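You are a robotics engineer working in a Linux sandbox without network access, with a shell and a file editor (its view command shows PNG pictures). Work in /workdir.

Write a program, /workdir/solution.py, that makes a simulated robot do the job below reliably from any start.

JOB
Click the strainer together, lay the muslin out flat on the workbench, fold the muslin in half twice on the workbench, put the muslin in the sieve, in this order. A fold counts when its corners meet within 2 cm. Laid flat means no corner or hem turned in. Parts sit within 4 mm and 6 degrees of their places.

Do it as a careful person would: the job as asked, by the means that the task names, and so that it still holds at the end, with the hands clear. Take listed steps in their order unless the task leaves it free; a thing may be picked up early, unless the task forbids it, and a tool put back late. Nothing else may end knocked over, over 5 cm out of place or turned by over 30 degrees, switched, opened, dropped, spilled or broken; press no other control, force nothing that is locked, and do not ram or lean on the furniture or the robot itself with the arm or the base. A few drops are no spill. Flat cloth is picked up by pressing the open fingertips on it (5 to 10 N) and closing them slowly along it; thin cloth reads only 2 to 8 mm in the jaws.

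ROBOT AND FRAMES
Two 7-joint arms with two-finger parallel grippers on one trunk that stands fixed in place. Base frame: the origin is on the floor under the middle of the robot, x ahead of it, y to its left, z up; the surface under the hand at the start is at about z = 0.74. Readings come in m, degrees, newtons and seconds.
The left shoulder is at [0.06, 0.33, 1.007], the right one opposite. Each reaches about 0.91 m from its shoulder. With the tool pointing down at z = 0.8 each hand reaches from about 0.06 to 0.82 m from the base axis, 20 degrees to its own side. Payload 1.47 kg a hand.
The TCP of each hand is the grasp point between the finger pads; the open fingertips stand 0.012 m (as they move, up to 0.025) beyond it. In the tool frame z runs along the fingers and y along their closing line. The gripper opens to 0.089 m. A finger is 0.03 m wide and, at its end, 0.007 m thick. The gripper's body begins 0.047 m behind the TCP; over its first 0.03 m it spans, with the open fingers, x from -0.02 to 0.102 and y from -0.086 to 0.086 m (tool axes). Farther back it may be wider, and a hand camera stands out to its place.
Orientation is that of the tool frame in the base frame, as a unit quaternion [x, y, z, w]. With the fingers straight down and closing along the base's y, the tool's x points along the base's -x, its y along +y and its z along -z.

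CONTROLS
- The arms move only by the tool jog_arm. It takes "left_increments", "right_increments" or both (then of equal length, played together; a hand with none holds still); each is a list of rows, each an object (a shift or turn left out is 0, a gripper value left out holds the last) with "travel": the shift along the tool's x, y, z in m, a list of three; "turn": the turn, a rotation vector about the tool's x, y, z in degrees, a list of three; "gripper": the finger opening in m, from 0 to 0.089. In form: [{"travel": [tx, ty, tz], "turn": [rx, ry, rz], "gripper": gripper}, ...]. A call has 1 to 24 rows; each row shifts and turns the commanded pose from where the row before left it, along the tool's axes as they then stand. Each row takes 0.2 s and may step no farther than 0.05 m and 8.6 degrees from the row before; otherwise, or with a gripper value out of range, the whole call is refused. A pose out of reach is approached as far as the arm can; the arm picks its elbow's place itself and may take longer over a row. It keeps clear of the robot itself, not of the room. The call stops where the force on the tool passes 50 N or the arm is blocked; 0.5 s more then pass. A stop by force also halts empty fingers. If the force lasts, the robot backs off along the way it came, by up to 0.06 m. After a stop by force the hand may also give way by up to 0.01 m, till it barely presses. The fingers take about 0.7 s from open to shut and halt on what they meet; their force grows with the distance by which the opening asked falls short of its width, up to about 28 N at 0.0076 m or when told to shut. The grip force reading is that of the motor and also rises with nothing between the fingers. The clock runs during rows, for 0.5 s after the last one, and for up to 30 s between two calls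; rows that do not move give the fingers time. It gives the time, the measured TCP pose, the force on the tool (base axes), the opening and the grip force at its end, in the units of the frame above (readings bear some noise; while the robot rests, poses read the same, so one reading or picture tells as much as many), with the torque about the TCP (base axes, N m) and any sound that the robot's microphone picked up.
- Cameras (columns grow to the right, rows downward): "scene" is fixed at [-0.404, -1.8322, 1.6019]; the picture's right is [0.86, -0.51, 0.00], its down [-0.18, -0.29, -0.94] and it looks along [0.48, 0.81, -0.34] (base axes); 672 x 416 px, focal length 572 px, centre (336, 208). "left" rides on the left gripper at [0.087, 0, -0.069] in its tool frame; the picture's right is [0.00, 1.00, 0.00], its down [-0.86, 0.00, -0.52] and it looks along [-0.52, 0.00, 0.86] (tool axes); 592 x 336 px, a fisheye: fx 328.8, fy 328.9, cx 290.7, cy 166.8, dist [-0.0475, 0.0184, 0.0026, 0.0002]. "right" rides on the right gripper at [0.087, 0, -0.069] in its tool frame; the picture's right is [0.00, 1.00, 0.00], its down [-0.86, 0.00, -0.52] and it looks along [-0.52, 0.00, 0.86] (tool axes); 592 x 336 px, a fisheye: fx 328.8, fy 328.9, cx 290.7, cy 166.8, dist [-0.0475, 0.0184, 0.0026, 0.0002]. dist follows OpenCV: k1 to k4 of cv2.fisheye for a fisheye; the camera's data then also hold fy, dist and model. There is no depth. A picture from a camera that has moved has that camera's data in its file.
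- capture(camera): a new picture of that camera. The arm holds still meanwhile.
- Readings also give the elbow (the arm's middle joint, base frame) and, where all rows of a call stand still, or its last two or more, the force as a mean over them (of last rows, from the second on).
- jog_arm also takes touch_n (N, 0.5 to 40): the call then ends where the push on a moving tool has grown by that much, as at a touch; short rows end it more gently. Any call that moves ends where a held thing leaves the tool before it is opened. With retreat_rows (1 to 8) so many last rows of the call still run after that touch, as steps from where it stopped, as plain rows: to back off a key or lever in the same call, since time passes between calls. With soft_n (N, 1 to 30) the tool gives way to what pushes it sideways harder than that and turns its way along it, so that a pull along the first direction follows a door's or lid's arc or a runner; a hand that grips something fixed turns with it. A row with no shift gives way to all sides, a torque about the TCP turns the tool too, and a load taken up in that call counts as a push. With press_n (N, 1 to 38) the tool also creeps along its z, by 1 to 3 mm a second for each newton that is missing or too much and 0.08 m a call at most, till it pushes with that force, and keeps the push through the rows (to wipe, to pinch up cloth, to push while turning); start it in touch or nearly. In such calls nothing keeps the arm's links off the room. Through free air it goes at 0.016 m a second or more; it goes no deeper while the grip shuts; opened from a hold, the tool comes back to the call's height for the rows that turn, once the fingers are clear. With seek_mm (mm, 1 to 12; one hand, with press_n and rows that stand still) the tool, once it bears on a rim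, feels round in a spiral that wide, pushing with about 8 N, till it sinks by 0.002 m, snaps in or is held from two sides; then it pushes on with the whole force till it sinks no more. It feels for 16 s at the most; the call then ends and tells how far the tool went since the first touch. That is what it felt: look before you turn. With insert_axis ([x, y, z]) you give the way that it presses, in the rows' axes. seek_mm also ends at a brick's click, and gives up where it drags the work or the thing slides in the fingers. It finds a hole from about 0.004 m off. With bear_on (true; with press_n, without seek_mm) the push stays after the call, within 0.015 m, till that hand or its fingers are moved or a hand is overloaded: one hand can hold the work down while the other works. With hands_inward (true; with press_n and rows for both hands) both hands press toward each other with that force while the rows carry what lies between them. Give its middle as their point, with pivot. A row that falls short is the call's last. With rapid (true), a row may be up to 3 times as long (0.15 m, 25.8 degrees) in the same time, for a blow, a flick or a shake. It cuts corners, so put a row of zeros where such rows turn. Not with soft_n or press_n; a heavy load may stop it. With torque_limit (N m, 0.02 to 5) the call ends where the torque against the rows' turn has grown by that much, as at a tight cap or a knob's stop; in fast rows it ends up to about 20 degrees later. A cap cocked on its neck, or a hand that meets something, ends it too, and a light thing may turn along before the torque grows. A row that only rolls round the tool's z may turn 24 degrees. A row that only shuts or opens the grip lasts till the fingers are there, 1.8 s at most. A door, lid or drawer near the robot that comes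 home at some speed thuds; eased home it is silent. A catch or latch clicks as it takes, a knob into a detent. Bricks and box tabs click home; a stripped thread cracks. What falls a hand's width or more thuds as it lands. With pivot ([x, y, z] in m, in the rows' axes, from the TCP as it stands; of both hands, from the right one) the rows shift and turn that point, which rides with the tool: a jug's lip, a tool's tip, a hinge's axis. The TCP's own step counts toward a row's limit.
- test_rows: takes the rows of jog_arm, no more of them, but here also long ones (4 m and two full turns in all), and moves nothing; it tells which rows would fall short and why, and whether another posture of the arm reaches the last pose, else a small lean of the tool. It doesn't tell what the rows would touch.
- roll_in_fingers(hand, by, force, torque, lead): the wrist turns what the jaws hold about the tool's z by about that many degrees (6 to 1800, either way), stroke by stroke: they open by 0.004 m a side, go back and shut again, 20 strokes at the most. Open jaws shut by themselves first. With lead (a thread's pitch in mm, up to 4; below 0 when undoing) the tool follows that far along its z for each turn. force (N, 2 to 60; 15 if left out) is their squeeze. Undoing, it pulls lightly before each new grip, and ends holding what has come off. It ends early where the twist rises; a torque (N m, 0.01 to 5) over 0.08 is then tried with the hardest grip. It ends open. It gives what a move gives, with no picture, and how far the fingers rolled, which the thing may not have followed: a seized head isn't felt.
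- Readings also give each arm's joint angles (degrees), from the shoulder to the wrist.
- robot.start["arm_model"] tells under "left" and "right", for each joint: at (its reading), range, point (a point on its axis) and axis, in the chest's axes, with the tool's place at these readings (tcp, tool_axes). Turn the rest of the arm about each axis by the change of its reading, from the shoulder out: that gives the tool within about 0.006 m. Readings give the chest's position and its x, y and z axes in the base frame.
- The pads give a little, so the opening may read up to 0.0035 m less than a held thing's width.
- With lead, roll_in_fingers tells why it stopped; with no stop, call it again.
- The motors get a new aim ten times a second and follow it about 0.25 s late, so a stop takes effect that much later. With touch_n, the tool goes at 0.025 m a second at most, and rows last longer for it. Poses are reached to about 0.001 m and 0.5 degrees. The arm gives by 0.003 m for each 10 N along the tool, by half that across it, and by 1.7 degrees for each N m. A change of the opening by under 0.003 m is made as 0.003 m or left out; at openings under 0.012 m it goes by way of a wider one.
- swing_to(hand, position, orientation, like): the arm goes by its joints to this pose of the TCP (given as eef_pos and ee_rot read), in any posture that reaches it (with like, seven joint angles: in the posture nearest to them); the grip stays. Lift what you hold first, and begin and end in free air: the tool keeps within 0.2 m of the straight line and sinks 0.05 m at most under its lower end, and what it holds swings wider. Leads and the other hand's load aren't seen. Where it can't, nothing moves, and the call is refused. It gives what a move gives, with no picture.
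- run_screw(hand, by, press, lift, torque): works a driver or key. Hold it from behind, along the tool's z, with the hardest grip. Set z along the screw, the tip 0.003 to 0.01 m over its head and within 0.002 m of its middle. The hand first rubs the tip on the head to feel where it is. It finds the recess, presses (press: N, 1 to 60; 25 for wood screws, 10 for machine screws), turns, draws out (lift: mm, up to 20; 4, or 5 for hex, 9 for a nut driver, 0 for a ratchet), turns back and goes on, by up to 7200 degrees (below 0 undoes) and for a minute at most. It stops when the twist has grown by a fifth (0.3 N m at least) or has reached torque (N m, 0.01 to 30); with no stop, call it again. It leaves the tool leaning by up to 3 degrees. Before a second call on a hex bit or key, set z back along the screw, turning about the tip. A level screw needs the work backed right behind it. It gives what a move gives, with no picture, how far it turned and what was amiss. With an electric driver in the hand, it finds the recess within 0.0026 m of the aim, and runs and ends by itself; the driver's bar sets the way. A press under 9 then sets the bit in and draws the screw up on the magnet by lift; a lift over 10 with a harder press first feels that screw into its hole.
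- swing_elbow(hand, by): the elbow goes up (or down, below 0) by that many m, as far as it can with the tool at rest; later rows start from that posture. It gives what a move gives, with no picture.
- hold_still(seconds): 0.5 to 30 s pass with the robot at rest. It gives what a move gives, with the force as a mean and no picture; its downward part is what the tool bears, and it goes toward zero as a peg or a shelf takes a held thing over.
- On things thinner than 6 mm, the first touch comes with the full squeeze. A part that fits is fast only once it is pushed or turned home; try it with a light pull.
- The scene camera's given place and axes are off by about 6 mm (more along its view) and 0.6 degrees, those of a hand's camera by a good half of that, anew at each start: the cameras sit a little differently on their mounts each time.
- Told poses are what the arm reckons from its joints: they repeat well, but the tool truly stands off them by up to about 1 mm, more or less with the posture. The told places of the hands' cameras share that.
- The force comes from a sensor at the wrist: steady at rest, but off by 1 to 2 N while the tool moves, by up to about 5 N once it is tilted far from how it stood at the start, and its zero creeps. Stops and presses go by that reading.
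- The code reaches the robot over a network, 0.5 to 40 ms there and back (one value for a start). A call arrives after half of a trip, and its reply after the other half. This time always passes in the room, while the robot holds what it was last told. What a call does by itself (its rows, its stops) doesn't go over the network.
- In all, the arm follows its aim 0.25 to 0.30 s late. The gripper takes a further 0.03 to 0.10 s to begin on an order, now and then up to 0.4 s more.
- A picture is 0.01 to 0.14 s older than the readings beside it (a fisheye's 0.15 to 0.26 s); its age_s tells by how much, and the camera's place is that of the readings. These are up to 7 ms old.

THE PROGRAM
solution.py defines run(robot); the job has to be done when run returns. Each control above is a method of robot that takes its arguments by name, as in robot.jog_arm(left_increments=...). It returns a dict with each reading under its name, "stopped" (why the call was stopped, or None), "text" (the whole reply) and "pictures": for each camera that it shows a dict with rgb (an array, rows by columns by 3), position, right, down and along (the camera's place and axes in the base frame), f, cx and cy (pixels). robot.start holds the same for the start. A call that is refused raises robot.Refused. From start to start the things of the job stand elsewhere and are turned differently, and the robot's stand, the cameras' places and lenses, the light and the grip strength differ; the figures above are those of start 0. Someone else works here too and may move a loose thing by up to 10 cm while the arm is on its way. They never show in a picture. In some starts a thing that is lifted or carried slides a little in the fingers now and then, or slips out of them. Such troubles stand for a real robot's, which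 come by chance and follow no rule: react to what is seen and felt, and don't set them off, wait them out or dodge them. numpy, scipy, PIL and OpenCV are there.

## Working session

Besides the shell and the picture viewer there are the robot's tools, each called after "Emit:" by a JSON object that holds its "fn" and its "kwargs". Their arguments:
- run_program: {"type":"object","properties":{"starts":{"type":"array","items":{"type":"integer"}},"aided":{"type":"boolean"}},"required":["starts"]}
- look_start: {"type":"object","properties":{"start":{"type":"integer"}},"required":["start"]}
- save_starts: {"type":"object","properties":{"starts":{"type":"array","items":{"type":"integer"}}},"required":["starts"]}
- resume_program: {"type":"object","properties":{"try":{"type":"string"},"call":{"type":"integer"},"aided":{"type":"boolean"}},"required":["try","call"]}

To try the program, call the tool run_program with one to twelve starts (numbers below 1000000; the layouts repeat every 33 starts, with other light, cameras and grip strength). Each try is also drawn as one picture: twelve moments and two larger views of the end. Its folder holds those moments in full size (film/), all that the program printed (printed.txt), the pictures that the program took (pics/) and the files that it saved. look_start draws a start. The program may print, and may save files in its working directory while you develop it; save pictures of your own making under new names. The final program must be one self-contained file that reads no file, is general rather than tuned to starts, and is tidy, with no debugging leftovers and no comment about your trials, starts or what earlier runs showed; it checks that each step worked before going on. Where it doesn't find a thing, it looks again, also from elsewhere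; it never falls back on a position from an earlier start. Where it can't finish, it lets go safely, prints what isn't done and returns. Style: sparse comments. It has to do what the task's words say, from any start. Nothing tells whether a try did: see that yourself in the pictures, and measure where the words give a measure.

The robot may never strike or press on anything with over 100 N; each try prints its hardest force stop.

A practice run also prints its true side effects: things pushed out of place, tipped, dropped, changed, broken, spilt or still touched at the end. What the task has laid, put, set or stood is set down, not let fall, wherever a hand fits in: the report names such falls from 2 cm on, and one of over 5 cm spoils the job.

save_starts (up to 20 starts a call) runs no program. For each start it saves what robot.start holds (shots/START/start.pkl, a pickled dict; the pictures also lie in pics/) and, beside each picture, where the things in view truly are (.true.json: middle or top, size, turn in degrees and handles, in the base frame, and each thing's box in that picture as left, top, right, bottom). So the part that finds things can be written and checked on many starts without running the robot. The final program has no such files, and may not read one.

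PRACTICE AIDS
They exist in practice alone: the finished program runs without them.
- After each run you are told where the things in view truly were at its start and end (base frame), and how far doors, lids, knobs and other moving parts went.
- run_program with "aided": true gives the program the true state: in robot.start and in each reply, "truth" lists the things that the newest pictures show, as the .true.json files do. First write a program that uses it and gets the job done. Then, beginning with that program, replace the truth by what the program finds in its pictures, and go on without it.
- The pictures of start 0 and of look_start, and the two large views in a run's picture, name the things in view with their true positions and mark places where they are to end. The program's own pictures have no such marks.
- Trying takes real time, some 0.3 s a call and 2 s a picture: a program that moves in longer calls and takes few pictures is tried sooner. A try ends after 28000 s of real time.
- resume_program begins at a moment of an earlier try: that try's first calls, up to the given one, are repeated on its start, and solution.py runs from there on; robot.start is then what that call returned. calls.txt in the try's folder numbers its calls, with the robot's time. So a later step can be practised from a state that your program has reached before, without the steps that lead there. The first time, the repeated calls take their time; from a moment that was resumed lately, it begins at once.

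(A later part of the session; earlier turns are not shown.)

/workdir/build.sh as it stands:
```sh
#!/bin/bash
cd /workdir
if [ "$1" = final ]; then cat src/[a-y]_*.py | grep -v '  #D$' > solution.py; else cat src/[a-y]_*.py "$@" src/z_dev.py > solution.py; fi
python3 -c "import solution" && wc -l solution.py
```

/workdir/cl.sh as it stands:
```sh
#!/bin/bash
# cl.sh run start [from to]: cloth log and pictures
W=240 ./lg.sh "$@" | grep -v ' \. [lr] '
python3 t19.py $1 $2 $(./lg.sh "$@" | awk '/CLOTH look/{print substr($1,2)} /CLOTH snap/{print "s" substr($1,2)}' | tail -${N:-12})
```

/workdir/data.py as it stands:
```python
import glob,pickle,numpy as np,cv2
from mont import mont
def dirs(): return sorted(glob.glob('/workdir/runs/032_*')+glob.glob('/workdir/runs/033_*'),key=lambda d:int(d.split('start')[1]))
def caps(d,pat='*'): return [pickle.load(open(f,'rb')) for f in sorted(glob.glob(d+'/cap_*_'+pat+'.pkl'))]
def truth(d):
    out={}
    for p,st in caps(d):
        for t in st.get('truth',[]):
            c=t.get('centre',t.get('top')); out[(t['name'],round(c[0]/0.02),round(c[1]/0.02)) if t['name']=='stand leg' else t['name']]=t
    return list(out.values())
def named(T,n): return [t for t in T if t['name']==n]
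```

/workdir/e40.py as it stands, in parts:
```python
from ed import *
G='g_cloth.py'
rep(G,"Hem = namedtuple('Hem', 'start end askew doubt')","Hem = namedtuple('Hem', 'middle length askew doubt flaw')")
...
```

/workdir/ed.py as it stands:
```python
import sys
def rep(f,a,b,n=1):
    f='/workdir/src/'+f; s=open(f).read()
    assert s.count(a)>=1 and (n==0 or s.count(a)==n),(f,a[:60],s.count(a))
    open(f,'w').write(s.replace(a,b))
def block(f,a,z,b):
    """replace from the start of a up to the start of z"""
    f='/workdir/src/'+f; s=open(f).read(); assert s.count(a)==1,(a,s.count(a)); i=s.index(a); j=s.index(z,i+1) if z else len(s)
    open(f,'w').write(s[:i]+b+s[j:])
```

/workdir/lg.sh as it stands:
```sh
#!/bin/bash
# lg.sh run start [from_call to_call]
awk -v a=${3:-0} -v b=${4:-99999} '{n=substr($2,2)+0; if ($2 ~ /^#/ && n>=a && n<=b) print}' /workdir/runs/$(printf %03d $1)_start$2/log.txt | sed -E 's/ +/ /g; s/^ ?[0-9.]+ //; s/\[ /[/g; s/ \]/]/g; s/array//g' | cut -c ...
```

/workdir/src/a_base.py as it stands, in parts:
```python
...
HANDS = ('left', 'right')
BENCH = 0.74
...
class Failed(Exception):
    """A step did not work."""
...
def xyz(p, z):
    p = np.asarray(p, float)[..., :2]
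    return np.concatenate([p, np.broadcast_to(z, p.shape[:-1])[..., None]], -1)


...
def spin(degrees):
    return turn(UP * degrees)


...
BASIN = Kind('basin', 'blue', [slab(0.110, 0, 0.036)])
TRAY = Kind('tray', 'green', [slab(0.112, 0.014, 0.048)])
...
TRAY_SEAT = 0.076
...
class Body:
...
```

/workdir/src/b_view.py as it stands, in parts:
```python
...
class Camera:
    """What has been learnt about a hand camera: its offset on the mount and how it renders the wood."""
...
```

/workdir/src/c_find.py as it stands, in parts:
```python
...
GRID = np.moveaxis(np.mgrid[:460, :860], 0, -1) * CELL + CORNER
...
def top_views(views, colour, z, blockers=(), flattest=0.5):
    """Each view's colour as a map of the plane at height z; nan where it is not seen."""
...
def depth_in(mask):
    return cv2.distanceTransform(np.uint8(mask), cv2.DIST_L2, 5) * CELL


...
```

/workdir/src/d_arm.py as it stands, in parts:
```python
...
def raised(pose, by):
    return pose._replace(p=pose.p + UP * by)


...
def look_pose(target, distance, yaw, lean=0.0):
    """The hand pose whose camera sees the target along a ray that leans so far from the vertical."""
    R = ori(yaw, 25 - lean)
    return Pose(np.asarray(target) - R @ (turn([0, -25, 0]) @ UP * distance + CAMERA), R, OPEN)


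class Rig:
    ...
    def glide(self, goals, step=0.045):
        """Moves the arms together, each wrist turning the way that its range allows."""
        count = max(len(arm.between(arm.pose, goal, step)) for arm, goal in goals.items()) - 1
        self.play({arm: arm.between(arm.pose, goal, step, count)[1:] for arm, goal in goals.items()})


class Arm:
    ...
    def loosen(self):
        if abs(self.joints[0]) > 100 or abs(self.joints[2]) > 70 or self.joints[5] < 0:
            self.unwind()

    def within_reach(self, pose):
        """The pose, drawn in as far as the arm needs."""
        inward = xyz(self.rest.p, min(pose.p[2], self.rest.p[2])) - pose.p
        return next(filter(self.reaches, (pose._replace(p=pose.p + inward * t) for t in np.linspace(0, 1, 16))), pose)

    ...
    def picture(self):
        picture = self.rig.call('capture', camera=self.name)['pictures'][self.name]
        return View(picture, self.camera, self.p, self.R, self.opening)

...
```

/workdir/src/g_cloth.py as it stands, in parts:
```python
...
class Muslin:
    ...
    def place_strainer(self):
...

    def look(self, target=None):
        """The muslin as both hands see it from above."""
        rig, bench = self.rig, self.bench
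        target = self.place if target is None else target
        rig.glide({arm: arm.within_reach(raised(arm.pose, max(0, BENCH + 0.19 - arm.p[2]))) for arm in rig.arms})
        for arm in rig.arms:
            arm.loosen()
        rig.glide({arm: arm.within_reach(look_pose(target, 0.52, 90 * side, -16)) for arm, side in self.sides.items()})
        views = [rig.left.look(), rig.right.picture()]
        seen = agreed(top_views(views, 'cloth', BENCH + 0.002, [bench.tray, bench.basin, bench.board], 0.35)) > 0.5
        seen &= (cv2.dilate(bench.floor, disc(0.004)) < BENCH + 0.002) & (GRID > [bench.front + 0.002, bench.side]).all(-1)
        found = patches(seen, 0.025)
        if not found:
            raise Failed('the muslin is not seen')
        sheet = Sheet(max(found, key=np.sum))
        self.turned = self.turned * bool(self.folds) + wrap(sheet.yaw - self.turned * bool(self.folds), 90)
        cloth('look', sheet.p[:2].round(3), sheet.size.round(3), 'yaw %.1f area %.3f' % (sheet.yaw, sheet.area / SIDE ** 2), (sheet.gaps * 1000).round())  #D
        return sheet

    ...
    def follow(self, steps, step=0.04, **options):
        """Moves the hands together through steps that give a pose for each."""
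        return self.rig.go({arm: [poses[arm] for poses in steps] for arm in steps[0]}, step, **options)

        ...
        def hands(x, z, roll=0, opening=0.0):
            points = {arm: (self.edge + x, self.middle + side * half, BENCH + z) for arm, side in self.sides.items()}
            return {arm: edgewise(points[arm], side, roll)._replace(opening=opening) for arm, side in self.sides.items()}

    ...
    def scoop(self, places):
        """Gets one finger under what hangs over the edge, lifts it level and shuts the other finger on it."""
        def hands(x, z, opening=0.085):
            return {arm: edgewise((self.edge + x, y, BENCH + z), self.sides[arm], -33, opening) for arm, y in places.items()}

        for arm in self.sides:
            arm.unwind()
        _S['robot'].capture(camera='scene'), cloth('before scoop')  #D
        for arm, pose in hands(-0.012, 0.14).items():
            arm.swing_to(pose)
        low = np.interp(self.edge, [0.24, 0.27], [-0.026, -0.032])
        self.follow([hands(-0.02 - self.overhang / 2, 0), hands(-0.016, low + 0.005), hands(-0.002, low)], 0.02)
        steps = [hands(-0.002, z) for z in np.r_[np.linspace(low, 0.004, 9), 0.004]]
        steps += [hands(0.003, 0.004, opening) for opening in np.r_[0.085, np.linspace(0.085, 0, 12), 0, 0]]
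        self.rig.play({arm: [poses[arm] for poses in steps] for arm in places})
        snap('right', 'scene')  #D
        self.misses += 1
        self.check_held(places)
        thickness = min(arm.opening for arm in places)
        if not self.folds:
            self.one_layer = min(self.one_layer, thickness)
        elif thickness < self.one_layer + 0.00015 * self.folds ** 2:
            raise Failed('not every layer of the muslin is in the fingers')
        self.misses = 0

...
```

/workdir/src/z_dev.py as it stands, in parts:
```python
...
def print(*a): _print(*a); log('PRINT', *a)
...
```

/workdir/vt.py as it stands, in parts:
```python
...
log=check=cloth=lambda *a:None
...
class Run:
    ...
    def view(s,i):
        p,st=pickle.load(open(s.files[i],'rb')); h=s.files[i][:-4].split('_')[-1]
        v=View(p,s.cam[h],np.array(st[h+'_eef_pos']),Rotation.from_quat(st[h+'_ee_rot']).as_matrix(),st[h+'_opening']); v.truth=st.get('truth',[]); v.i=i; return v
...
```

View /workdir/tmp/a.png

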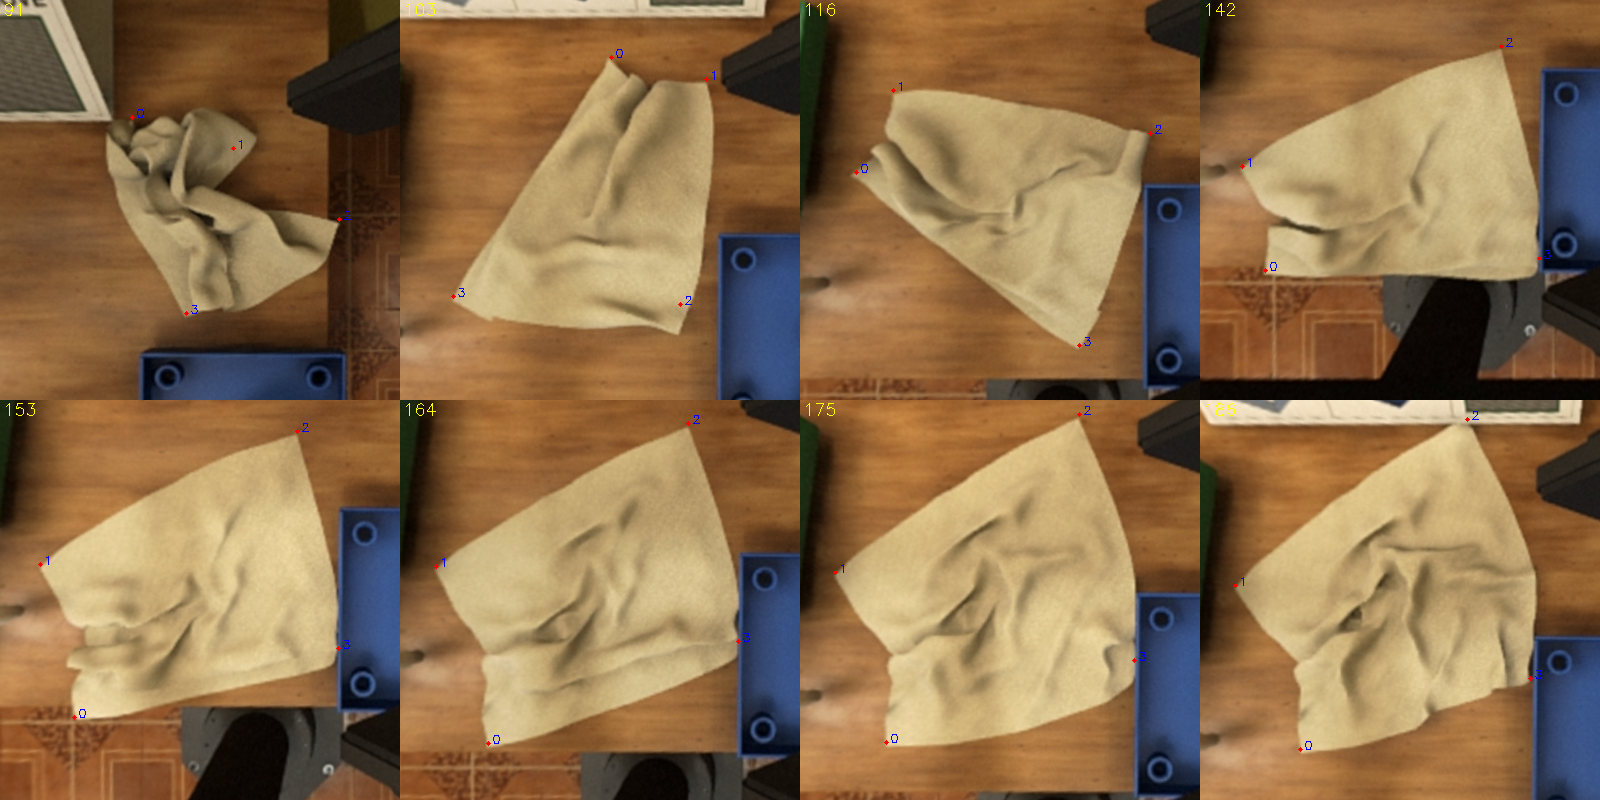

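```bash
cd /workdir && W=150 ./lg.sh 92 1042 135 | grep 'CLOTH look' | cut -c1-100; cat src/b_view.py; sed -n 1,75p src/c_find.py
```

```text
#142 CLOTH look [0.457 -0.111] [0.506 0.246] yaw -90.0 area 0.748 [26. 110. 82. 22.] [[324, 117, 740
#153 CLOTH look [0.487 -0.111] [0.506 0.306] yaw -90.0 area 0.856 [36. 120. 82. 82.] [[315, 104, 735
#164 CLOTH look [0.518 -0.108] [0.512 0.368] yaw 89.6 area 0.912 [142. 78. 134. 59.] [[337, 88, 741]
#175 CLOTH look [0.557 -0.108] [0.504 0.404] yaw 80.0 area 0.972 [157. 43. 152. 89.] [[384, 87, 741]
#186 CLOTH look [0.523 -0.121] [0.497 0.403] yaw 43.1 area 0.939 [108. 146. 39. 72.] [[426, 68, 741]
# ---------------------------------------------------------------- seeing

def ramp(x, low, high):
    return np.clip((x - low) / (high - low), 0, 1).astype(np.float32)


def sample(image, uv, outside=0.0):
    flat = np.reshape(uv, (-1, 2))
    values = ndimage.map_coordinates(image, [flat[:, 1], flat[:, 0]], order=1, cval=outside)
    return values.reshape(np.shape(uv)[:-1])


def fill_hull(image, points, value):
    hull = cv2.convexHull(np.round(np.clip(points, -4000, 4000) * 16).astype(np.int32))
    cv2.fillConvexPoly(image, hull, value, shift=4)


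class Camera:
    """What has been learnt about a hand camera: its offset on the mount and how it renders the wood."""

    def __init__(self):
        self.offset = np.zeros(6)
        self.wood = None


class View:
    """A fisheye picture with its camera and the hand that took it."""

    def __init__(self, picture, camera, tcp, tool, opening):
        self.rgb = np.asarray(picture['rgb'], np.float32)
        self.camera, self.tcp, self.tool, self.opening = camera, tcp, tool, opening
        self.told = np.array(picture['position'], float), np.array([picture[k] for k in ('right', 'down', 'along')]).T
        self.f = np.array([picture['f'], picture['fy']])
        self.c = np.array([picture['cx'], picture['cy']])
        self.lens = np.r_[np.array(picture['dist'])[::-1], 1]
        if camera.wood is None:
            camera.wood = self.wood_tint()

    def pose(self):
        p, R = self.told
        return p + R @ self.camera.offset[:3], R @ turn(self.camera.offset[3:])

    def project(self, points):
        p, R = self.pose()
        q = (np.asarray(points, float) - p) @ R
        r = np.maximum(norm(q[..., :2]), 1e-9)
        angle = np.minimum(np.arctan2(r, q[..., 2]), 1.6)
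        return q[..., :2] * (angle * np.polyval(self.lens, angle ** 2) / r)[..., None] * self.f + self.c

    @cached_property
    def clear(self):
        """1 where the fingers do not hide the scene."""
        mask = np.zeros(self.rgb.shape[:2], np.float32)
        mask[2:-2, 2:-2] = 1
        inner, end = self.opening / 2 - 0.004, tip(self.opening)
        for side in (-1, 1):
            finger = np.r_[lattice([-0.017, 0.017], [side * inner, side * (inner + 0.015)], [end + 0.004]),
                           lattice([-0.019, 0.019], [side * inner, side * (inner + 0.030)], [end - 0.060])]
            fill_hull(mask, self.project(finger @ self.tool.T + self.tcp), 0)
        return mask

    @cached_property
    def tint(self):
        """Blue against red, and green against both."""
        r, g, b = np.moveaxis(np.log(cv2.GaussianBlur(self.rgb, (0, 0), 0.7) + 6), 2, 0)
        return b - r, g - (r + b) / 2

    def wood_tint(self):
        pale, green = self.tint
        warm = (pale < -0.55) & (green > 0) & (green < 0.2) & (self.rgb[..., 0] > np.median(self.rgb[..., 0]))
        return np.median(pale[warm]), np.median(green[warm])

    @cached_property
    def pale(self):
        return self.tint[0] - self.camera.wood[0]

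    @cached_property
    def greenish(self):
        return self.tint[1] - self.camera.wood[1]

    @cached_property
    def blue(self):
        return ramp(self.pale, 0.5, 1.3) * ramp(self.rgb[..., 2], 4, 14)

    @cached_property
    def green(self):
        return ramp(self.greenish + self.pale / 2, 0.15, 0.65) * ramp(self.greenish, 0.0, 0.12)

    @cached_property
    def red(self):
        return ramp(-self.greenish - self.pale / 2, 0.10, 0.60)

    @cached_property
    def light(self):
        return cv2.GaussianBlur(self.rgb[..., 2], (0, 0), 0.7) / np.float32(np.percentile(self.rgb[..., 0], 75))

    @cached_property
    def white(self):
        return ramp(self.pale, 0, 0.9) * ramp(self.light, 0.1, 0.4) * ramp(-self.pale, -1.6, -1.1)

    @cached_property
    def plastic(self):
        return ramp(self.pale, 0.35, 0.70) * ramp(self.light, 0.3, 0.6) * ramp(-self.pale, -1.45, -1.15)

    @cached_property
    def tan(self):
        return ramp(self.pale, -0.1, 0.5)

    @cached_property
    def cloth(self):
        return ramp(self.pale + 2 * self.greenish, 0.15, 0.50)

    @cached_property
    def yellow(self):
        return self.greenish - self.pale / 2

    @cached_property
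    def tone(self):
        return np.log(self.rgb[..., 1] + 6)

    @cached_property
    def detail(self):
        """The blue channel without its soft shadows."""
        level = np.log(cv2.GaussianBlur(self.rgb[..., 2], (0, 0), 0.8) + 10) + self.pale / 2
        return level - cv2.GaussianBlur(level, (0, 0), 3)

    def visible(self, blockers=()):
        mask = self.clear.copy()
        for body in blockers:
            for piece in body.kind.pieces:
                points = body.place(piece)
                fill_hull(mask, self.project(((points[:, None] + points[::1 + len(points) // 9]) / 2).reshape(-1, 3)), 0)
        return cv2.erode(mask, np.ones((5, 5))) if blockers else mask

    def outline(self, body):
        """Points on the body's silhouette, in its own frame, and their outward normals in the picture."""
        eye, axes = self.pose()
        facing = turn(swing(axes[:, 2], unit(body.centre - eye))) @ axes

        def flat(points):
            q = (body.place(points) - eye) @ facing
            return q[:, :2] / np.maximum(q[:, 2:], 0.01) * self.f[0]

        rings = [p[cv2.convexHull(flat(p).astype(np.float32), returnPoints=False)[:, 0]] for p in body.kind.pieces]
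        hulls = [flat(ring) for ring in rings]
        points, tangents = [], []
        for ring, hull in zip(rings, hulls):
            ends = np.cumsum(norm(np.roll(hull, -1, 0) - hull))
            at = np.interp(np.arange(0.5, ends[-1], max(2.0, ends[-1] / 160)), np.r_[0, ends], np.arange(len(ends) + 1))
            along = (np.roll(ring, -1, 0) - ring)[at.astype(int)]
            on = ring[at.astype(int)] + along * (at % 1)[:, None]
            keep = np.ones(len(on), bool)
            for other in hulls:
                if other is not hull:
                    out = unit(np.roll(other, -1, 0) - other)[:, ::-1] * [1, -1]
                    keep &= ((flat(on)[:, None] - other) * out).sum(2).max(1) > 1.0
            points.append(on[keep])
            tangents.append(unit(along[keep]))
        points, tangents = np.concatenate(points), np.concatenate(tangents)
        along = self.project(body.place(points + tangents * 1e-4)) - self.project(body.place(points))
        return points, unit(along)[:, ::-1] * [1, -1]


def find_edges(view, colour, visible, uv, normals, reach):
    """Along each normal: how far off the colour ends, how clearly, and whether that is in sight."""
    steps = np.arange(-reach - 4, reach + 4.1, 0.5)
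    line = uv[:, None] + normals[:, None] * steps[:, None]

    def slope(image, width):
        return ndimage.gaussian_filter1d(sample(image, line), width, axis=1, order=1, mode='nearest')

    fall = np.maximum(-slope(getattr(view, colour), 3.0) * 9, 0)
    sharp = norm(np.stack([slope(view.rgb[..., k], 1.3) for k in range(3)], -1)) * np.minimum(fall, 0.5)
    best = (sharp * np.exp(-0.5 * (steps / reach) ** 2))[:, 7:-7].argmax(1) + 7
    rows = np.arange(len(uv))
    a, b, c = (sharp[rows, best + k] for k in (-1, 0, 1))
    offset = steps[best] + 0.5 * np.clip((c - a) / np.maximum(4 * b - 2 * a - 2 * c, 1e-6), -1, 1)
    near = np.abs(steps - offset[:, None] / 2) < np.abs(offset[:, None]) / 2 + 3
    return offset, fall[rows, best], (sample(visible, line) > 0.99).all(1, where=near)


def fit(body, views, freedom='xyzuvw', reaches=(10, 5, 2.5, 2), blockers=(), calibrate=False):
    """Moves the body (x, y, z: shifts; u, v, w: turns) till its silhouette lies on the edges in all views."""
    scale = np.array([0.001, 0.001, 0.001, 1, 1, 1])
    free = ['xyzuvw'.index(k) for k in freedom] + list(range(6, 13 if calibrate else 7))
    stiffness = np.array([0.05] * 6 + [4, 0.5, 0.5, 0.5, 5, 5, 5])[free]
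    masks = [view.visible(blockers) for view in views]
    camera = views[0].camera
    for reach in reaches:
        pairs, weights, seen = [], [], 0
        for view, mask in zip(views, masks):
            points, normals = view.outline(body)
            uv = view.project(body.place(points))
            offset, strength, shown = find_edges(view, body.kind.colour, mask, uv, normals, reach)
            good = shown & (strength > 0.08)
            seen += shown.sum()
            pairs.append((view, points[good], normals[good], (uv + normals * offset[:, None])[good]))
            weights.extend(np.minimum(strength[good] / 0.4, 1))
        if len(weights) < 12:
            return Body(body.kind, body.p, body.R)

        def misfit(x):
            camera.offset = x[7:] * scale
            moved = body.moved(x[:3] * 0.001, x[3:6])
            return np.concatenate([((v.project(moved.place(p)) - e) * n).sum(1) for v, p, n, e in pairs]) + x[6]

        x = np.r_[np.zeros(7), camera.offset / scale]
        errors = misfit(x)
        J = np.array([misfit(x + np.eye(13)[k] * 0.01) - errors for k in free]).T / 0.01
        for _ in range(6):
            w = weights / np.hypot(1, errors / (reach / 3))
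            x[free] -= np.linalg.lstsq(np.r_[J * w[:, None], np.diag(stiffness)],
                                       np.r_[errors * w, x[free] * stiffness], rcond=None)[0]
            errors = misfit(x)
        body = body.moved(x[:3] * 0.001, x[3:6])
        body.match = (np.abs(errors) < 1.2).sum() / seen
    return body


CELL = 0.002
CORNER = np.array([0.10, -0.80])
GRID = np.moveaxis(np.mgrid[:460, :860], 0, -1) * CELL + CORNER


def cell_of(points):
    """Column and row of places on the bench in the maps."""
    return ((np.asarray(points)[..., :2] - CORNER) / CELL)[..., ::-1]


def disc(radius):
    n = 2 * round(radius / CELL) + 1
    return cv2.getStructuringElement(cv2.MORPH_ELLIPSE, (n, n))


def top_views(views, colour, z, blockers=(), flattest=0.5):
    """Each view's colour as a map of the plane at height z; nan where it is not seen."""
    maps = []
    points = xyz(GRID[::4, ::4] + 1.5 * CELL, z)
    for view in views:
        uv = np.dstack([view.project(points), unit(view.pose()[0] - points)[..., 2]]).astype(np.float32)
        u, v, steep = cv2.split(cv2.resize(uv, GRID.shape[1::-1]))
        shown = (cv2.remap(view.visible(blockers), u, v, cv2.INTER_LINEAR) > 0.99) & (steep > flattest)
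        maps.append(np.where(shown, cv2.remap(getattr(view, colour), u, v, cv2.INTER_LINEAR), np.nan))
    return np.array(maps, np.float32)


def agreed(maps, least=1, unseen=0.0):
    """The lowest value among the views, so that glare and things at other heights drop out."""
    return np.where(np.isfinite(maps).sum(0) >= least, np.fmin.reduce(maps), np.float32(unseen))


def depth_in(mask):
    return cv2.distanceTransform(np.uint8(mask), cv2.DIST_L2, 5) * CELL


def patches(mask, radius):
    """The parts of the mask that have room for a disc of this radius, parted at their necks."""
    mask = ndimage.binary_fill_holes(cv2.morphologyEx(np.uint8(mask), cv2.MORPH_CLOSE, disc(0.004)))
    cores, count = ndimage.label(depth_in(mask) > radius)
    distance, nearest = ndimage.distance_transform_edt(cores == 0, CELL, return_indices=True)
    owner = cores[tuple(nearest)] * mask * (distance < radius + 0.08)
    return [ndimage.binary_propagation(cores == i, mask=owner == i) for i in range(1, count + 1)]


def peaks(score, floor, apart, most):
    score, found = score.copy(), []
    while len(found) < most and score.max() > floor:
        found.append(GRID[np.unravel_index(score.argmax(), score.shape)])
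        score[norm(GRID - found[-1]) < apart] = floor
    return found


def match_pattern(maps, pattern, yaws, penalty=0.0):
    """Score, yaw and place at which the maps best show the pattern's (high, low) pairs of regions."""
    count = np.isfinite(maps[:, ::2, ::2]).sum(0)
    seen, known = np.float32(np.nansum(maps[:, ::2, ::2], 0) / np.maximum(count, 1)), np.float32(count > 0)
    offsets = xyz(np.moveaxis(np.mgrid[-62:63, -62:63], 0, -1) * 2 * CELL, 0)
    tries = []
    for yaw in yaws:
        score = -penalty
        for pair in pattern(offsets @ spin(yaw)):
            high, low, n_high, n_low = (cv2.filter2D(image, -1, region / region.sum(), borderType=cv2.BORDER_CONSTANT)
                                        for image in (seen, known) for region in pair)
            score = score + high * n_low - low * n_high
        tries.append((score.max(), yaw, GRID[::2, ::2][np.unravel_index(score.argmax(), score.shape)]))
    return max(tries)


def find_square(kind, views, foot, freedom, blockers=()):
    """The basin or the tray, standing at about the given height."""
    def pattern(q):
        out = np.abs(q).max(-1)
        return [(np.abs(out - 0.106) < 0.008, np.abs(out - 0.126) < 0.008)]
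```

```bash
cd /workdir && cat vt.py | head -40; cat > t41.py <<'E'
import sys,re
from vt import *
def go(d):
    r=Run.__new__(Run); r.d=d; r.cam={h:Camera() for h in HANDS}
    r.files={int(os.path.basename(f).split('_')[1]):f for f in glob.glob(r.d+'/cap_*.pkl')}
    for h in HANDS: r.view(min(k for k,f in r.files.items() if h in f))
    out=[]; tray=None
    L=open(d+'/log.txt').read().split('\n')
    for l in L:
        if 'CHECK tray' in l: nt=int(l.split('#')[1].split()[0])
        if 'CLOTH look' in l:
            n=int(l.split('#')[1].split()[0]); views=[r.view(n-1),r.view(n)]
            t=[t for t in r.view(nt).truth if t['name']=='mesh tray'][0]; row=[]
            for sh in (0,0),(0,-0.03),(0,-0.08):
                tray=Body(TRAY,xyz(np.array(t['centre'][:2])+sh,BENCH+TRAY_SEAT),spin(t['yaw'])); basin=Body(BASIN,xyz(tray.p,BENCH),tray.R)
                m=np.fmax.reduce(np.concatenate([top_views(views,c,BENCH,[tray,basin],0.35) for c in ('blue','green')]))>0.8
                m&=(np.abs(GRID-tray.p[:2]-[0,0.1])<[0.2,0.14]).all(-1)
                row.append(int(depth_in(m).max()*1000))
            out.append('%d/%d/%d'%tuple(row))
    return d[5:]+' '+' '.join(out)
from multiprocessing import Pool
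print('\n'.join(Pool(4).map(go,sorted(glob.glob('runs/08[67]_start*')))))
E
python3 t41.py
```

```text
import glob,time
exec(''.join(open(f).read() for f in sorted(glob.glob('/workdir/src/[a-y]_*.py'))))
from data import dirs,caps,truth,named,mont,pickle
np.set_printoptions(precision=4,suppress=True,linewidth=200)
def views(d,pat,h,cam):
    return [View(p,cam,np.array(st[h+'_eef_pos']),Rotation.from_quat(st[h+'_ee_rot']).as_matrix(),st[h+'_opening']) for p,st in caps(d,pat)]
def body_of(t):
    k={'catch basin':BASIN,'mesh tray':TRAY,'stand leg':LEG,'drain plug':PLUG}[t['name']]
    R=spin(t['yaw'])@turn([t['tilt'] if t['tilt']>10 else 0,0,0])
    return Body(k,np.array(t['centre'])-R[:,2]*k.length/2,R)
def draw(v,bodies,f=None,z=1):
    im=(v.rgb[...,::-1] if f is None else np.dstack([np.clip(getattr(v,f)*200,0,255)]*3)).astype(np.uint8).copy()
    im[v.clear<1]//=2; im[v.clear<1]+=np.uint8([40,0,40])
    im=cv2.resize(im,None,fx=z,fy=z,interpolation=cv2.INTER_CUBIC)
    for b in bodies:
        for u in v.project(b.place(v.outline(b)[0])):
            x,y=((u+0.5)*z-0.5).round().astype(int)
            if 0<=x<im.shape[1] and 0<=y<im.shape[0]: im[y,x]=(255,255,0)
    return im
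def crop(v,b,f=None,size=0.06,px=300):
    uv=v.project(b.centre); k=size*330/norm(v.pose()[0]-b.centre); z=px/2/k
    im=(v.rgb[...,::-1] if f is None else np.dstack([np.clip(getattr(v,f)*200,0,255)]*3)).astype(np.uint8).copy()
    M=np.array([[z,0,px/2-uv[0]*z],[0,z,px/2-uv[1]*z]]); im=cv2.warpAffine(im,M,(px,px),flags=cv2.INTER_CUBIC)
    for u in v.project(b.place(v.outline(b)[0])): cv2.circle(im,tuple(((M@np.r_[u,1])*16).astype(int).tolist()),10,(255,200,0),-1,cv2.LINE_AA,4)
    return im
log=check=cloth=lambda *a:None
import os,re
class Run:
    def __init__(s,n,start=None):
        s.d=sorted(glob.glob('/workdir/runs/%03d_start%s'%(n,'*' if start is None else start)))[0]; s.cam={h:Camera() for h in HANDS}
        s.files={int(os.path.basename(f).split('_')[1]):f for f in glob.glob(s.d+'/cap_*.pkl')}; s.ids=sorted(s.files); s.log=open(s.d+'/log.txt').read()
        for h in HANDS:
            k=[i for i in s.ids if h in os.path.basename(s.files[i])]
            if k: s.view(k[0])
        for h,m in zip(('right','left'),re.findall(r'CHECK basin.* m \S+ \[(.*)\]',s.log)): s.cam[h].offset=np.array(m.split(),float)*[.001,.001,.001,1,1,1]
    def view(s,i):
        p,st=pickle.load(open(s.files[i],'rb')); h=s.files[i][:-4].split('_')[-1]
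        v=View(p,s.cam[h],np.array(st[h+'_eef_pos']),Rotation.from_quat(st[h+'_ee_rot']).as_matrix(),st[h+'_opening']); v.truth=st.get('truth',[]); v.i=i; return v
    def views(s,a,b): return [s.view(i) for i in s.ids if a<=i<=b]
def label(im,t):
086_start1002 
086_start1012 2/16/29 0/12/24 0/12/24 0/10/24 0/12/24 0/11/24 0/12/24 0/10/24 0/10/24 0/12/24 0/10/24 2/10/22 2/10/22 2/10/22
086_start1013 2/16/33 0/12/20 0/12/20 0/12/20 0/12/20 0/12/20 0/12/20 0/12/20 0/12/24 0/12/22 0/12/22
086_start1014 0/12/16 0/12/19 0/12/18 0/10/20 0/10/22 0/12/20 0/10/20 0/12/20 0/10/34 0/10/32 0/10/32
086_start1015 0/14/22 0/11/18 0/12/18 0/12/18 0/11/18 0/12/19 0/12/19 0/12/19 0/12/20 0/12/22 0/12/22
086_start1016 0/14/29 0/12/22 0/12/22 0/12/22 0/12/22 0/12/23 0/12/23 0/12/22 0/10/34 0/11/34 0/10/34
086_start1017 2/14/22 0/11/20 0/12/20 0/12/20 0/12/18 0/12/19 0/12/19 0/12/20 0/10/18 0/12/20 0/12/20
086_start1018 2/14/22 0/12/20 0/12/20 0/10/20 0/10/20 0/11/20 0/12/20 0/10/20 0/12/22 0/12/20 0/12/20
086_start1019 4/14/14 0/12/20 0/12/20 2/12/20 0/12/19 0/12/20 0/12/20 0/12/20 2/12/24 2/12/23 2/12/22
086_start1020 0/16/34 0/14/22 0/14/22 0/14/22 0/14/22 0/14/22 0/14/23 0/14/24 0/14/36 0/12/22 0/14/36 0/12/22 0/12/20
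086_start1021 4/16/20 2/14/22 0/14/22 2/14/22 2/14/22 2/14/22 2/14/22 2/14/22 2/13/24 2/12/21 2/12/22
086_start1022 0/14/19 0/12/30 0/12/30 0/12/28 0/12/30 0/12/28 0/12/30 0/12/28 0/12/36 0/12/36 0/12/36
087_start1002 5/14/20 0/14/22 0/14/22 0/14/23 0/14/21 0/14/23 0/14/23 0/14/22 0/12/36 0/12/36 0/12/36
087_start1023 0/15/33 0/12/20 0/12/20 0/12/20 0/12/20 0/12/20 0/12/20 0/12/20 0/12/20 0/12/22 0/12/22
087_start1024 0/14/28 0/10/19 0/10/20 0/10/20 0/10/20 0/10/20 0/10/20 0/10/20 0/10/20 0/10/20 0/10/20
087_start1025 2/18/34 2/14/29 0/14/30 2/14/28 0/14/30 0/14/30 0/14/30 0/14/30 2/8/32 0/9/32 0/8/32
087_start1026 2/15/26 0/14/18 0/14/18 0/14/18 0/14/18 0/14/18 0/14/18 0/14/18 0/12/23 0/14/26 0/14/24
087_start1027 2/17/36 0/15/20 2/16/22 0/14/21 2/14/20 2/14/22 0/16/21 0/14/22 2/14/36 0/14/18 2/13/34 0/14/18 0/14/18
087_start1028 2/14/31 0/12/17 0/12/22 0/12/22 0/12/22 0/12/22 0/12/22 0/12/22 0/11/34 0/11/20 0/12/31 0/10/14 0/10/13
087_start1029 0/14/28 0/12/21 0/12/22 0/12/23 0/12/23 0/12/22 0/12/23 0/12/22 0/12/34 0/12/35 0/12/35
087_start1030 2/14/26 0/12/20 0/12/20 0/12/20 0/12/20 0/12/20 0/12/20 0/12/20 0/12/16 0/12/18 0/12/20
087_start1031 2/14/20 0/13/18 0/12/18 0/12/19 0/14/18 0/14/18 0/14/18 0/12/18 0/14/20 0/14/20 0/14/22
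087_start1032 2/14/14 0/12/18 0/12/20 0/12/20 0/11/20 0/11/18 0/12/18 0/12/20 0/10/24 0/12/21 2/12/21
087_start1035 4/14/20 0/12/21 0/12/20 0/12/22 0/12/24 0/12/23 0/12/22 0/12/22 2/10/34 2/12/35 2/12/34
```

```bash
cd /workdir && for s in 1174 1108 1042 1141 1207 1075 1125 1092 1191 1059 1012 1023; do echo "$s $(W=200 ./lg.sh 92 $s | grep -E ' free ' | cut -d' ' -f2-) $(W=200 ./lg.sh 92 $s | grep -A1 -E ' corners ' | grep hem | tail -n +2 | cut -d']' -f2 | tr '\n' '|') $(W=200 ./lg.sh 92 $s | grep ' pull ' | sed 's/.*\] \([-0-9.]* \[\)/\1/')"; done; ./cl.sh 92 1174 90 | cut -c1-200 | tail -32
```

```text
1174 free 0.0024  0.328 7 0.15 0.003| 0.323 -13 0.18 0.007| 0.2 [0.2 0.3 0.63 0.65 0.66]
1108 free 0.0019  0.328 -3 0.24 0.013| 0.12 [0.12 0.29 0.72 1.07 1.12]
1042 free 0.0019  0.327 -123 0.17 0.006| 0.322 -37 0.18 0.008| 0.21 [0.21 0.3 0.73 1.03 1.08]
1141 free 0.0115  0.334 -2 0.16 0.009| 0.14 [0.14 0.26 0.34 0.37 0.64]
1207 free 0.0083  0.335 -4 0.19 0.012| 0.13 [0.13 0.33 0.63 0.69 0.72]
1075 free 0.01  0.333 -3 0.13 0.009| 0.12 [0.12 0.22 0.52 0.76 0.81]
1125 free 0.0024  0.329 -5 0.18 0.009| 0.09 [0.09 0.24 0.51 0.79 1.1]
1092 free 0.0021  0.332 -3 0.18 0.006| 0.09 [0.09 0.24 0.5 0.68 1.06]
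1191 free 0.0023  0.329 -5 0.2 0.01| 0.26 [0.26 0.38 0.65 0.69 1.09]
1059 free 0.0027  0.331 -8 0.22 0.016| 0.15 [0.15 0.29 0.55 0.79 0.96]
1012   0.332 0 0.16 0.005| 0.09 [0.09 0.27 0.46 0.55 0.58]
1023   0.332 -1 0.17 0.009| 0.22 [0.22 0.4 0.57 0.66 0.73]
#91 CLOTH look [0.704 -0.349] [0.251 0.191] yaw 26.6 area 0.300 [7. 36. 50. 57.] [[808, -272, 741], [769, -389, 741], [642, -486, 760], [583, -305, 745]] top 0.801 open 0.31 sides [123 161 191 227]
#91 STATE None
#91 corners [([802, -264], -138, 0.13), ([640, -486], 81, 0.07), ([584, -306], -18, 0.12), ([784, -414], 104, 0.13), ([582, -364], -6, 0.39)]
#91 hem [0.693 -0.285 0.74] 0.222 -79 0.72 0.108
#91 hem [0.692 -0.314 0.74] 0.242 -66 1.08 0.088
#91 pull right [0.5933 -0.3122 0.7662] (([-0.3333, 11.9954, 0.]), -178.4086220766445) [0.4709 0.09 0.74] 0.2 [0.2 0.3 0.63 0.65 0.66]
#103 CLOTH look [0.602 -0.046] [0.333 0.25] yaw -83.1 area 0.571 [5. 119. 3. 14.] [[735, -65, 741], [734, -179, 744], [501, -229, 741], [463, 103, 741]] top 0.781 open 0.57 sides [114 238 334 320]
#103 STATE None
#103 corners [([738, -186], 152, 0.13), ([730, -62], 163, 0.05), ([500, -224], 52, 0.05), ([462, 102], -39, 0.08)]
#103 hem [0.481 -0.061 0.74] 0.328 7 0.15 0.003
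#103 hem [0.596 0.02 0.74] 0.314 -121 0.36 0.036
#103 hem [0.619 -0.205 0.74] 0.241 99 0.48 0.089
#117 CLOTH before scoop [[649, 15, 741], [585, -222, 741], [320, -216, 741], [332, 100, 741]] top 0.766 open 0.74 sides [245 265 316 328]
#124 CLOTH snap [[648, 15, 741], [582, -223, 741], [327, -217, 753], [332, 100, 741]] top 0.766 open 0.74 sides [247 255 317 327]
#124 PRINT trying again: the muslin is not in the fingers
#134 CLOTH look [0.489 -0.056] [0.328 0.31] yaw -90.0 area 0.744 [7. 86. 4. 62.] [[648, 15, 741], [582, -223, 741], [317, -216, 741], [332, 100, 741]] top 0.766 open 0.75 sides [247 265 316 327]
#145 CLOTH look [0.494 -0.068] [0.331 0.327] yaw 85.1 area 0.826 [41. 18. 57. 4.] [[670, 24, 741], [608, -229, 741], [318, -216, 741], [349, 109, 741]] top 0.762 open 0.82 sides [260 290 326 332]
#156 CLOTH look [0.532 -0.081] [0.33 0.329] yaw -14.0 area 0.898 [8. 5. 52. 18.] [[732, 22, 741], [667, -231, 741], [337, -205, 741], [412, 114, 741]] top 0.762 open 0.89 sides [261 331 328 333]
#156 STATE None
#156 corners [([726, 22], -152, 0.03), ([340, -200], 32, 0.05), ([414, 114], -58, 0.07), ([666, -226], 136, 0.09)]
#156 hem [0.377 -0.043 0.74] 0.323 -13 0.18 0.007
#156 hem [0.57 0.068 0.74] 0.325 -106 0.16 0.008
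#156 hem [0.503 -0.213 0.74] 0.327 85 0.23 0.016
#170 CLOTH before scoop [[655, 102, 741], [641, -217, 741], [317, -217, 739], [322, 115, 741]] top 0.75 open 0.98 sides [319 324 332 333]
#177 CLOTH snap [[654, 103, 741], [641, -217, 741], [325, -216, 757], [328, 112, 757]] top 0.757 open 0.95 sides [320 316 328 327]
#181 taut 0.1427
#182 CLOTH snap [[592, 110, 770], [590, -207, 769], [581, -221, 1103], [581, 116, 1106]] top 1.106 open 0.05 sides [317 334 337 336]
#190 CLOTH look [0.532 -0.05] [0.336 0.332] yaw 0.0 area 1.001 [4. 3. 12. 6.] [[698, 115, 741], [698, -211, 741], [366, -218, 741], [365, 116, 741]] top 0.745 open 0.99 sides [326 332 334 333]
#190 STATE 0
#190 PRINT FLAT after 3
#190 END wall 540 cpu 11
```

View /workdir/tmp/a.png

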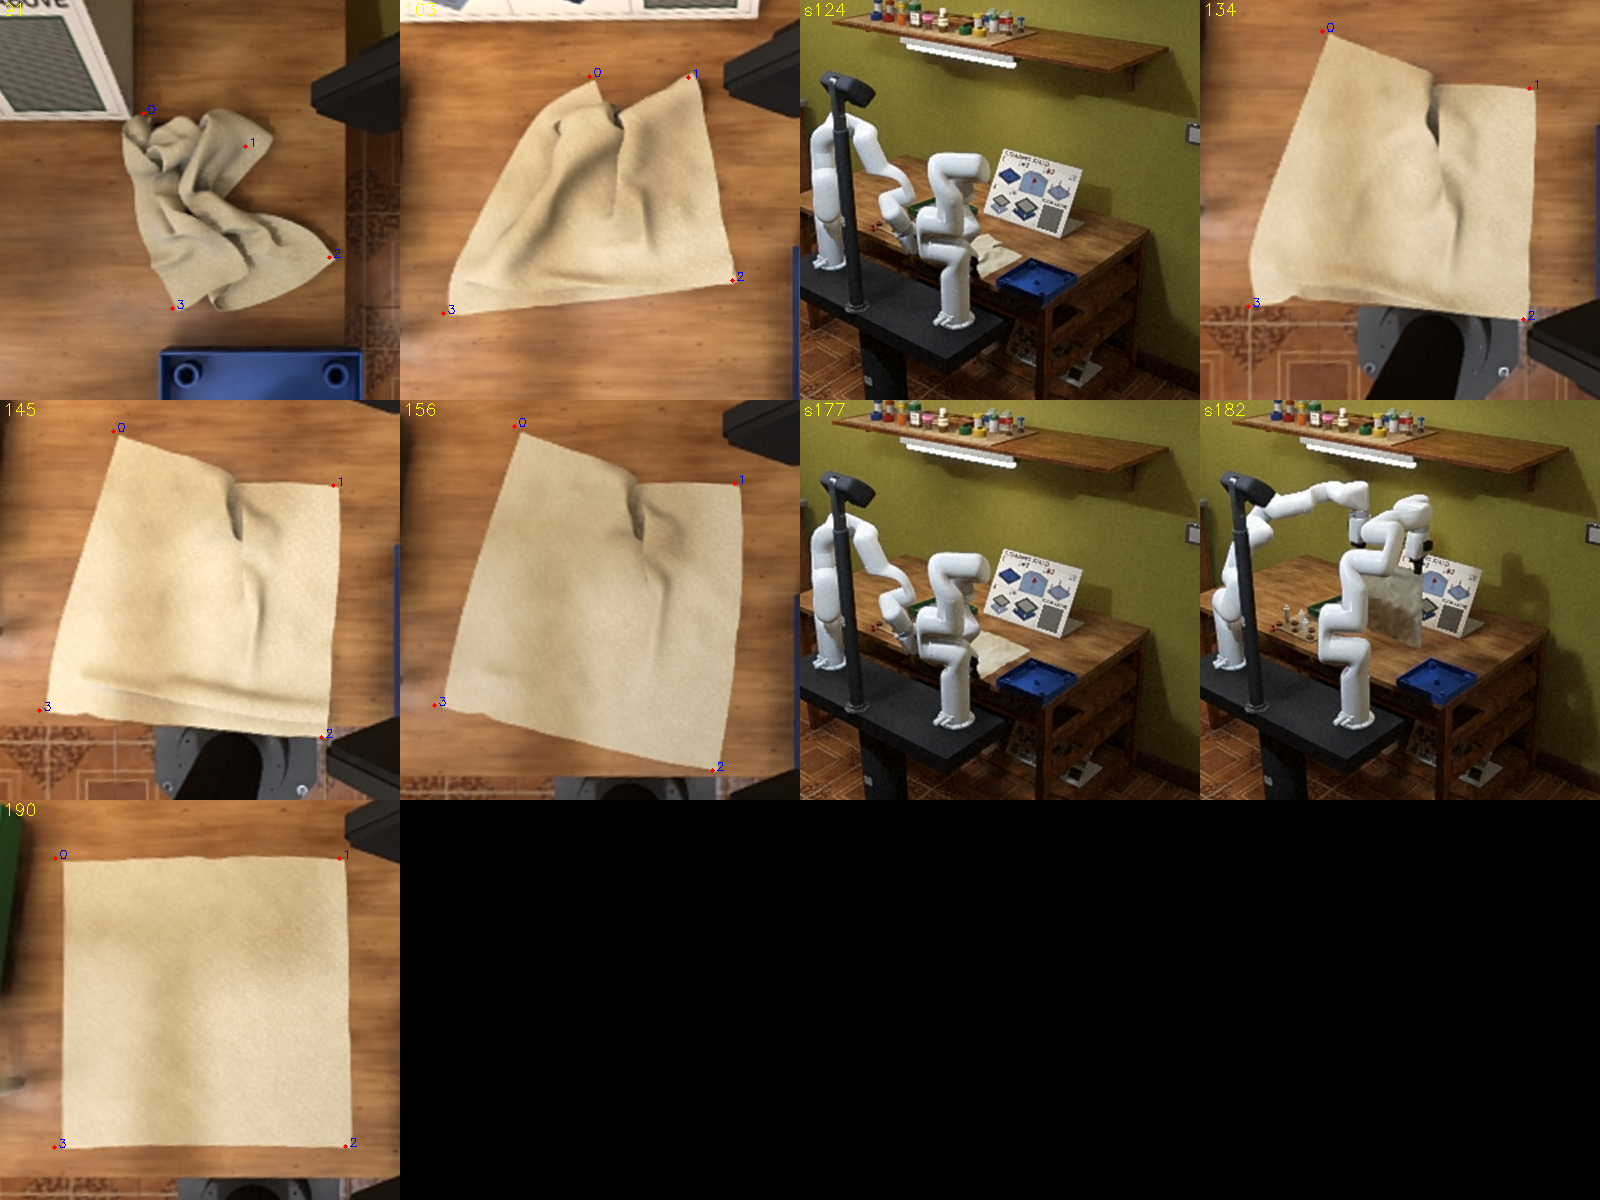

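```bash
cd /workdir && cat > e41.py <<'E'
from ed import *
G='g_cloth.py'
rep(G,'''    def look(self, target=None):
        """The muslin as both hands see it from above."""
        rig, bench = self.rig, self.bench
        target = self.place if target is None else target
        rig.glide({arm: arm.within_reach(raised(arm.pose, max(0, BENCH + 0.19 - arm.p[2]))) for arm in rig.arms})
        for arm in rig.arms:
            arm.loosen()
        rig.glide({arm: arm.within_reach(look_pose(target, 0.52, 90 * side, -16)) for arm, side in self.sides.items()})
        views = [rig.left.look(), rig.right.picture()]
''','''    def views_of(self, target):
        rig = self.rig
        rig.glide({arm: arm.within_reach(raised(arm.pose, max(0, BENCH + 0.19 - arm.p[2]))) for arm in rig.arms})
        for arm in rig.arms:
            arm.loosen()
        rig.glide({arm: arm.within_reach(look_pose(target, 0.52, 90 * side, -16)) for arm, side in self.sides.items()})
        return [rig.left.look(), rig.right.picture()]

    def strainer_has_moved(self, views):
        """Whether its colours show beside the place where it was left."""
        tray, basin = self.bench.tray, self.bench.basin
        colours = np.concatenate([top_views(views, colour, BENCH, [tray, basin], 0.35) for colour in ('blue', 'green')])
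        beside = (np.abs(GRID - tray.p[:2] - [0, 0.1]) < [0.2, 0.14]).all(-1)
        return depth_in(beside & (np.fmax.reduce(colours) > 0.8)).max() > 0.009

    def look(self, target=None):
        """The muslin as both hands see it from above."""
        bench = self.bench
        target = self.place if target is None else target
        views = self.views_of(target)
        if self.strainer_has_moved(views):
            log('strainer moved')  #D
            self.place_strainer()
            views = self.views_of(target)
''')
rep(G,'''        self.follow([hands(-0.02 - self.overhang / 2, 0), hands(-0.016, low + 0.005), hands(-0.002, low)], 0.02)
''','''        if self.follow([hands(-0.02 - self.overhang / 2, 0), hands(-0.016, low + 0.005)], 0.02, touch_n=12):
            raise Failed('something is in the way at the edge of the bench')
        self.follow([hands(-0.002, low)], 0.02)
''')
E
python3 e41.py; ./build.sh
```

```text
1981 solution.py
```

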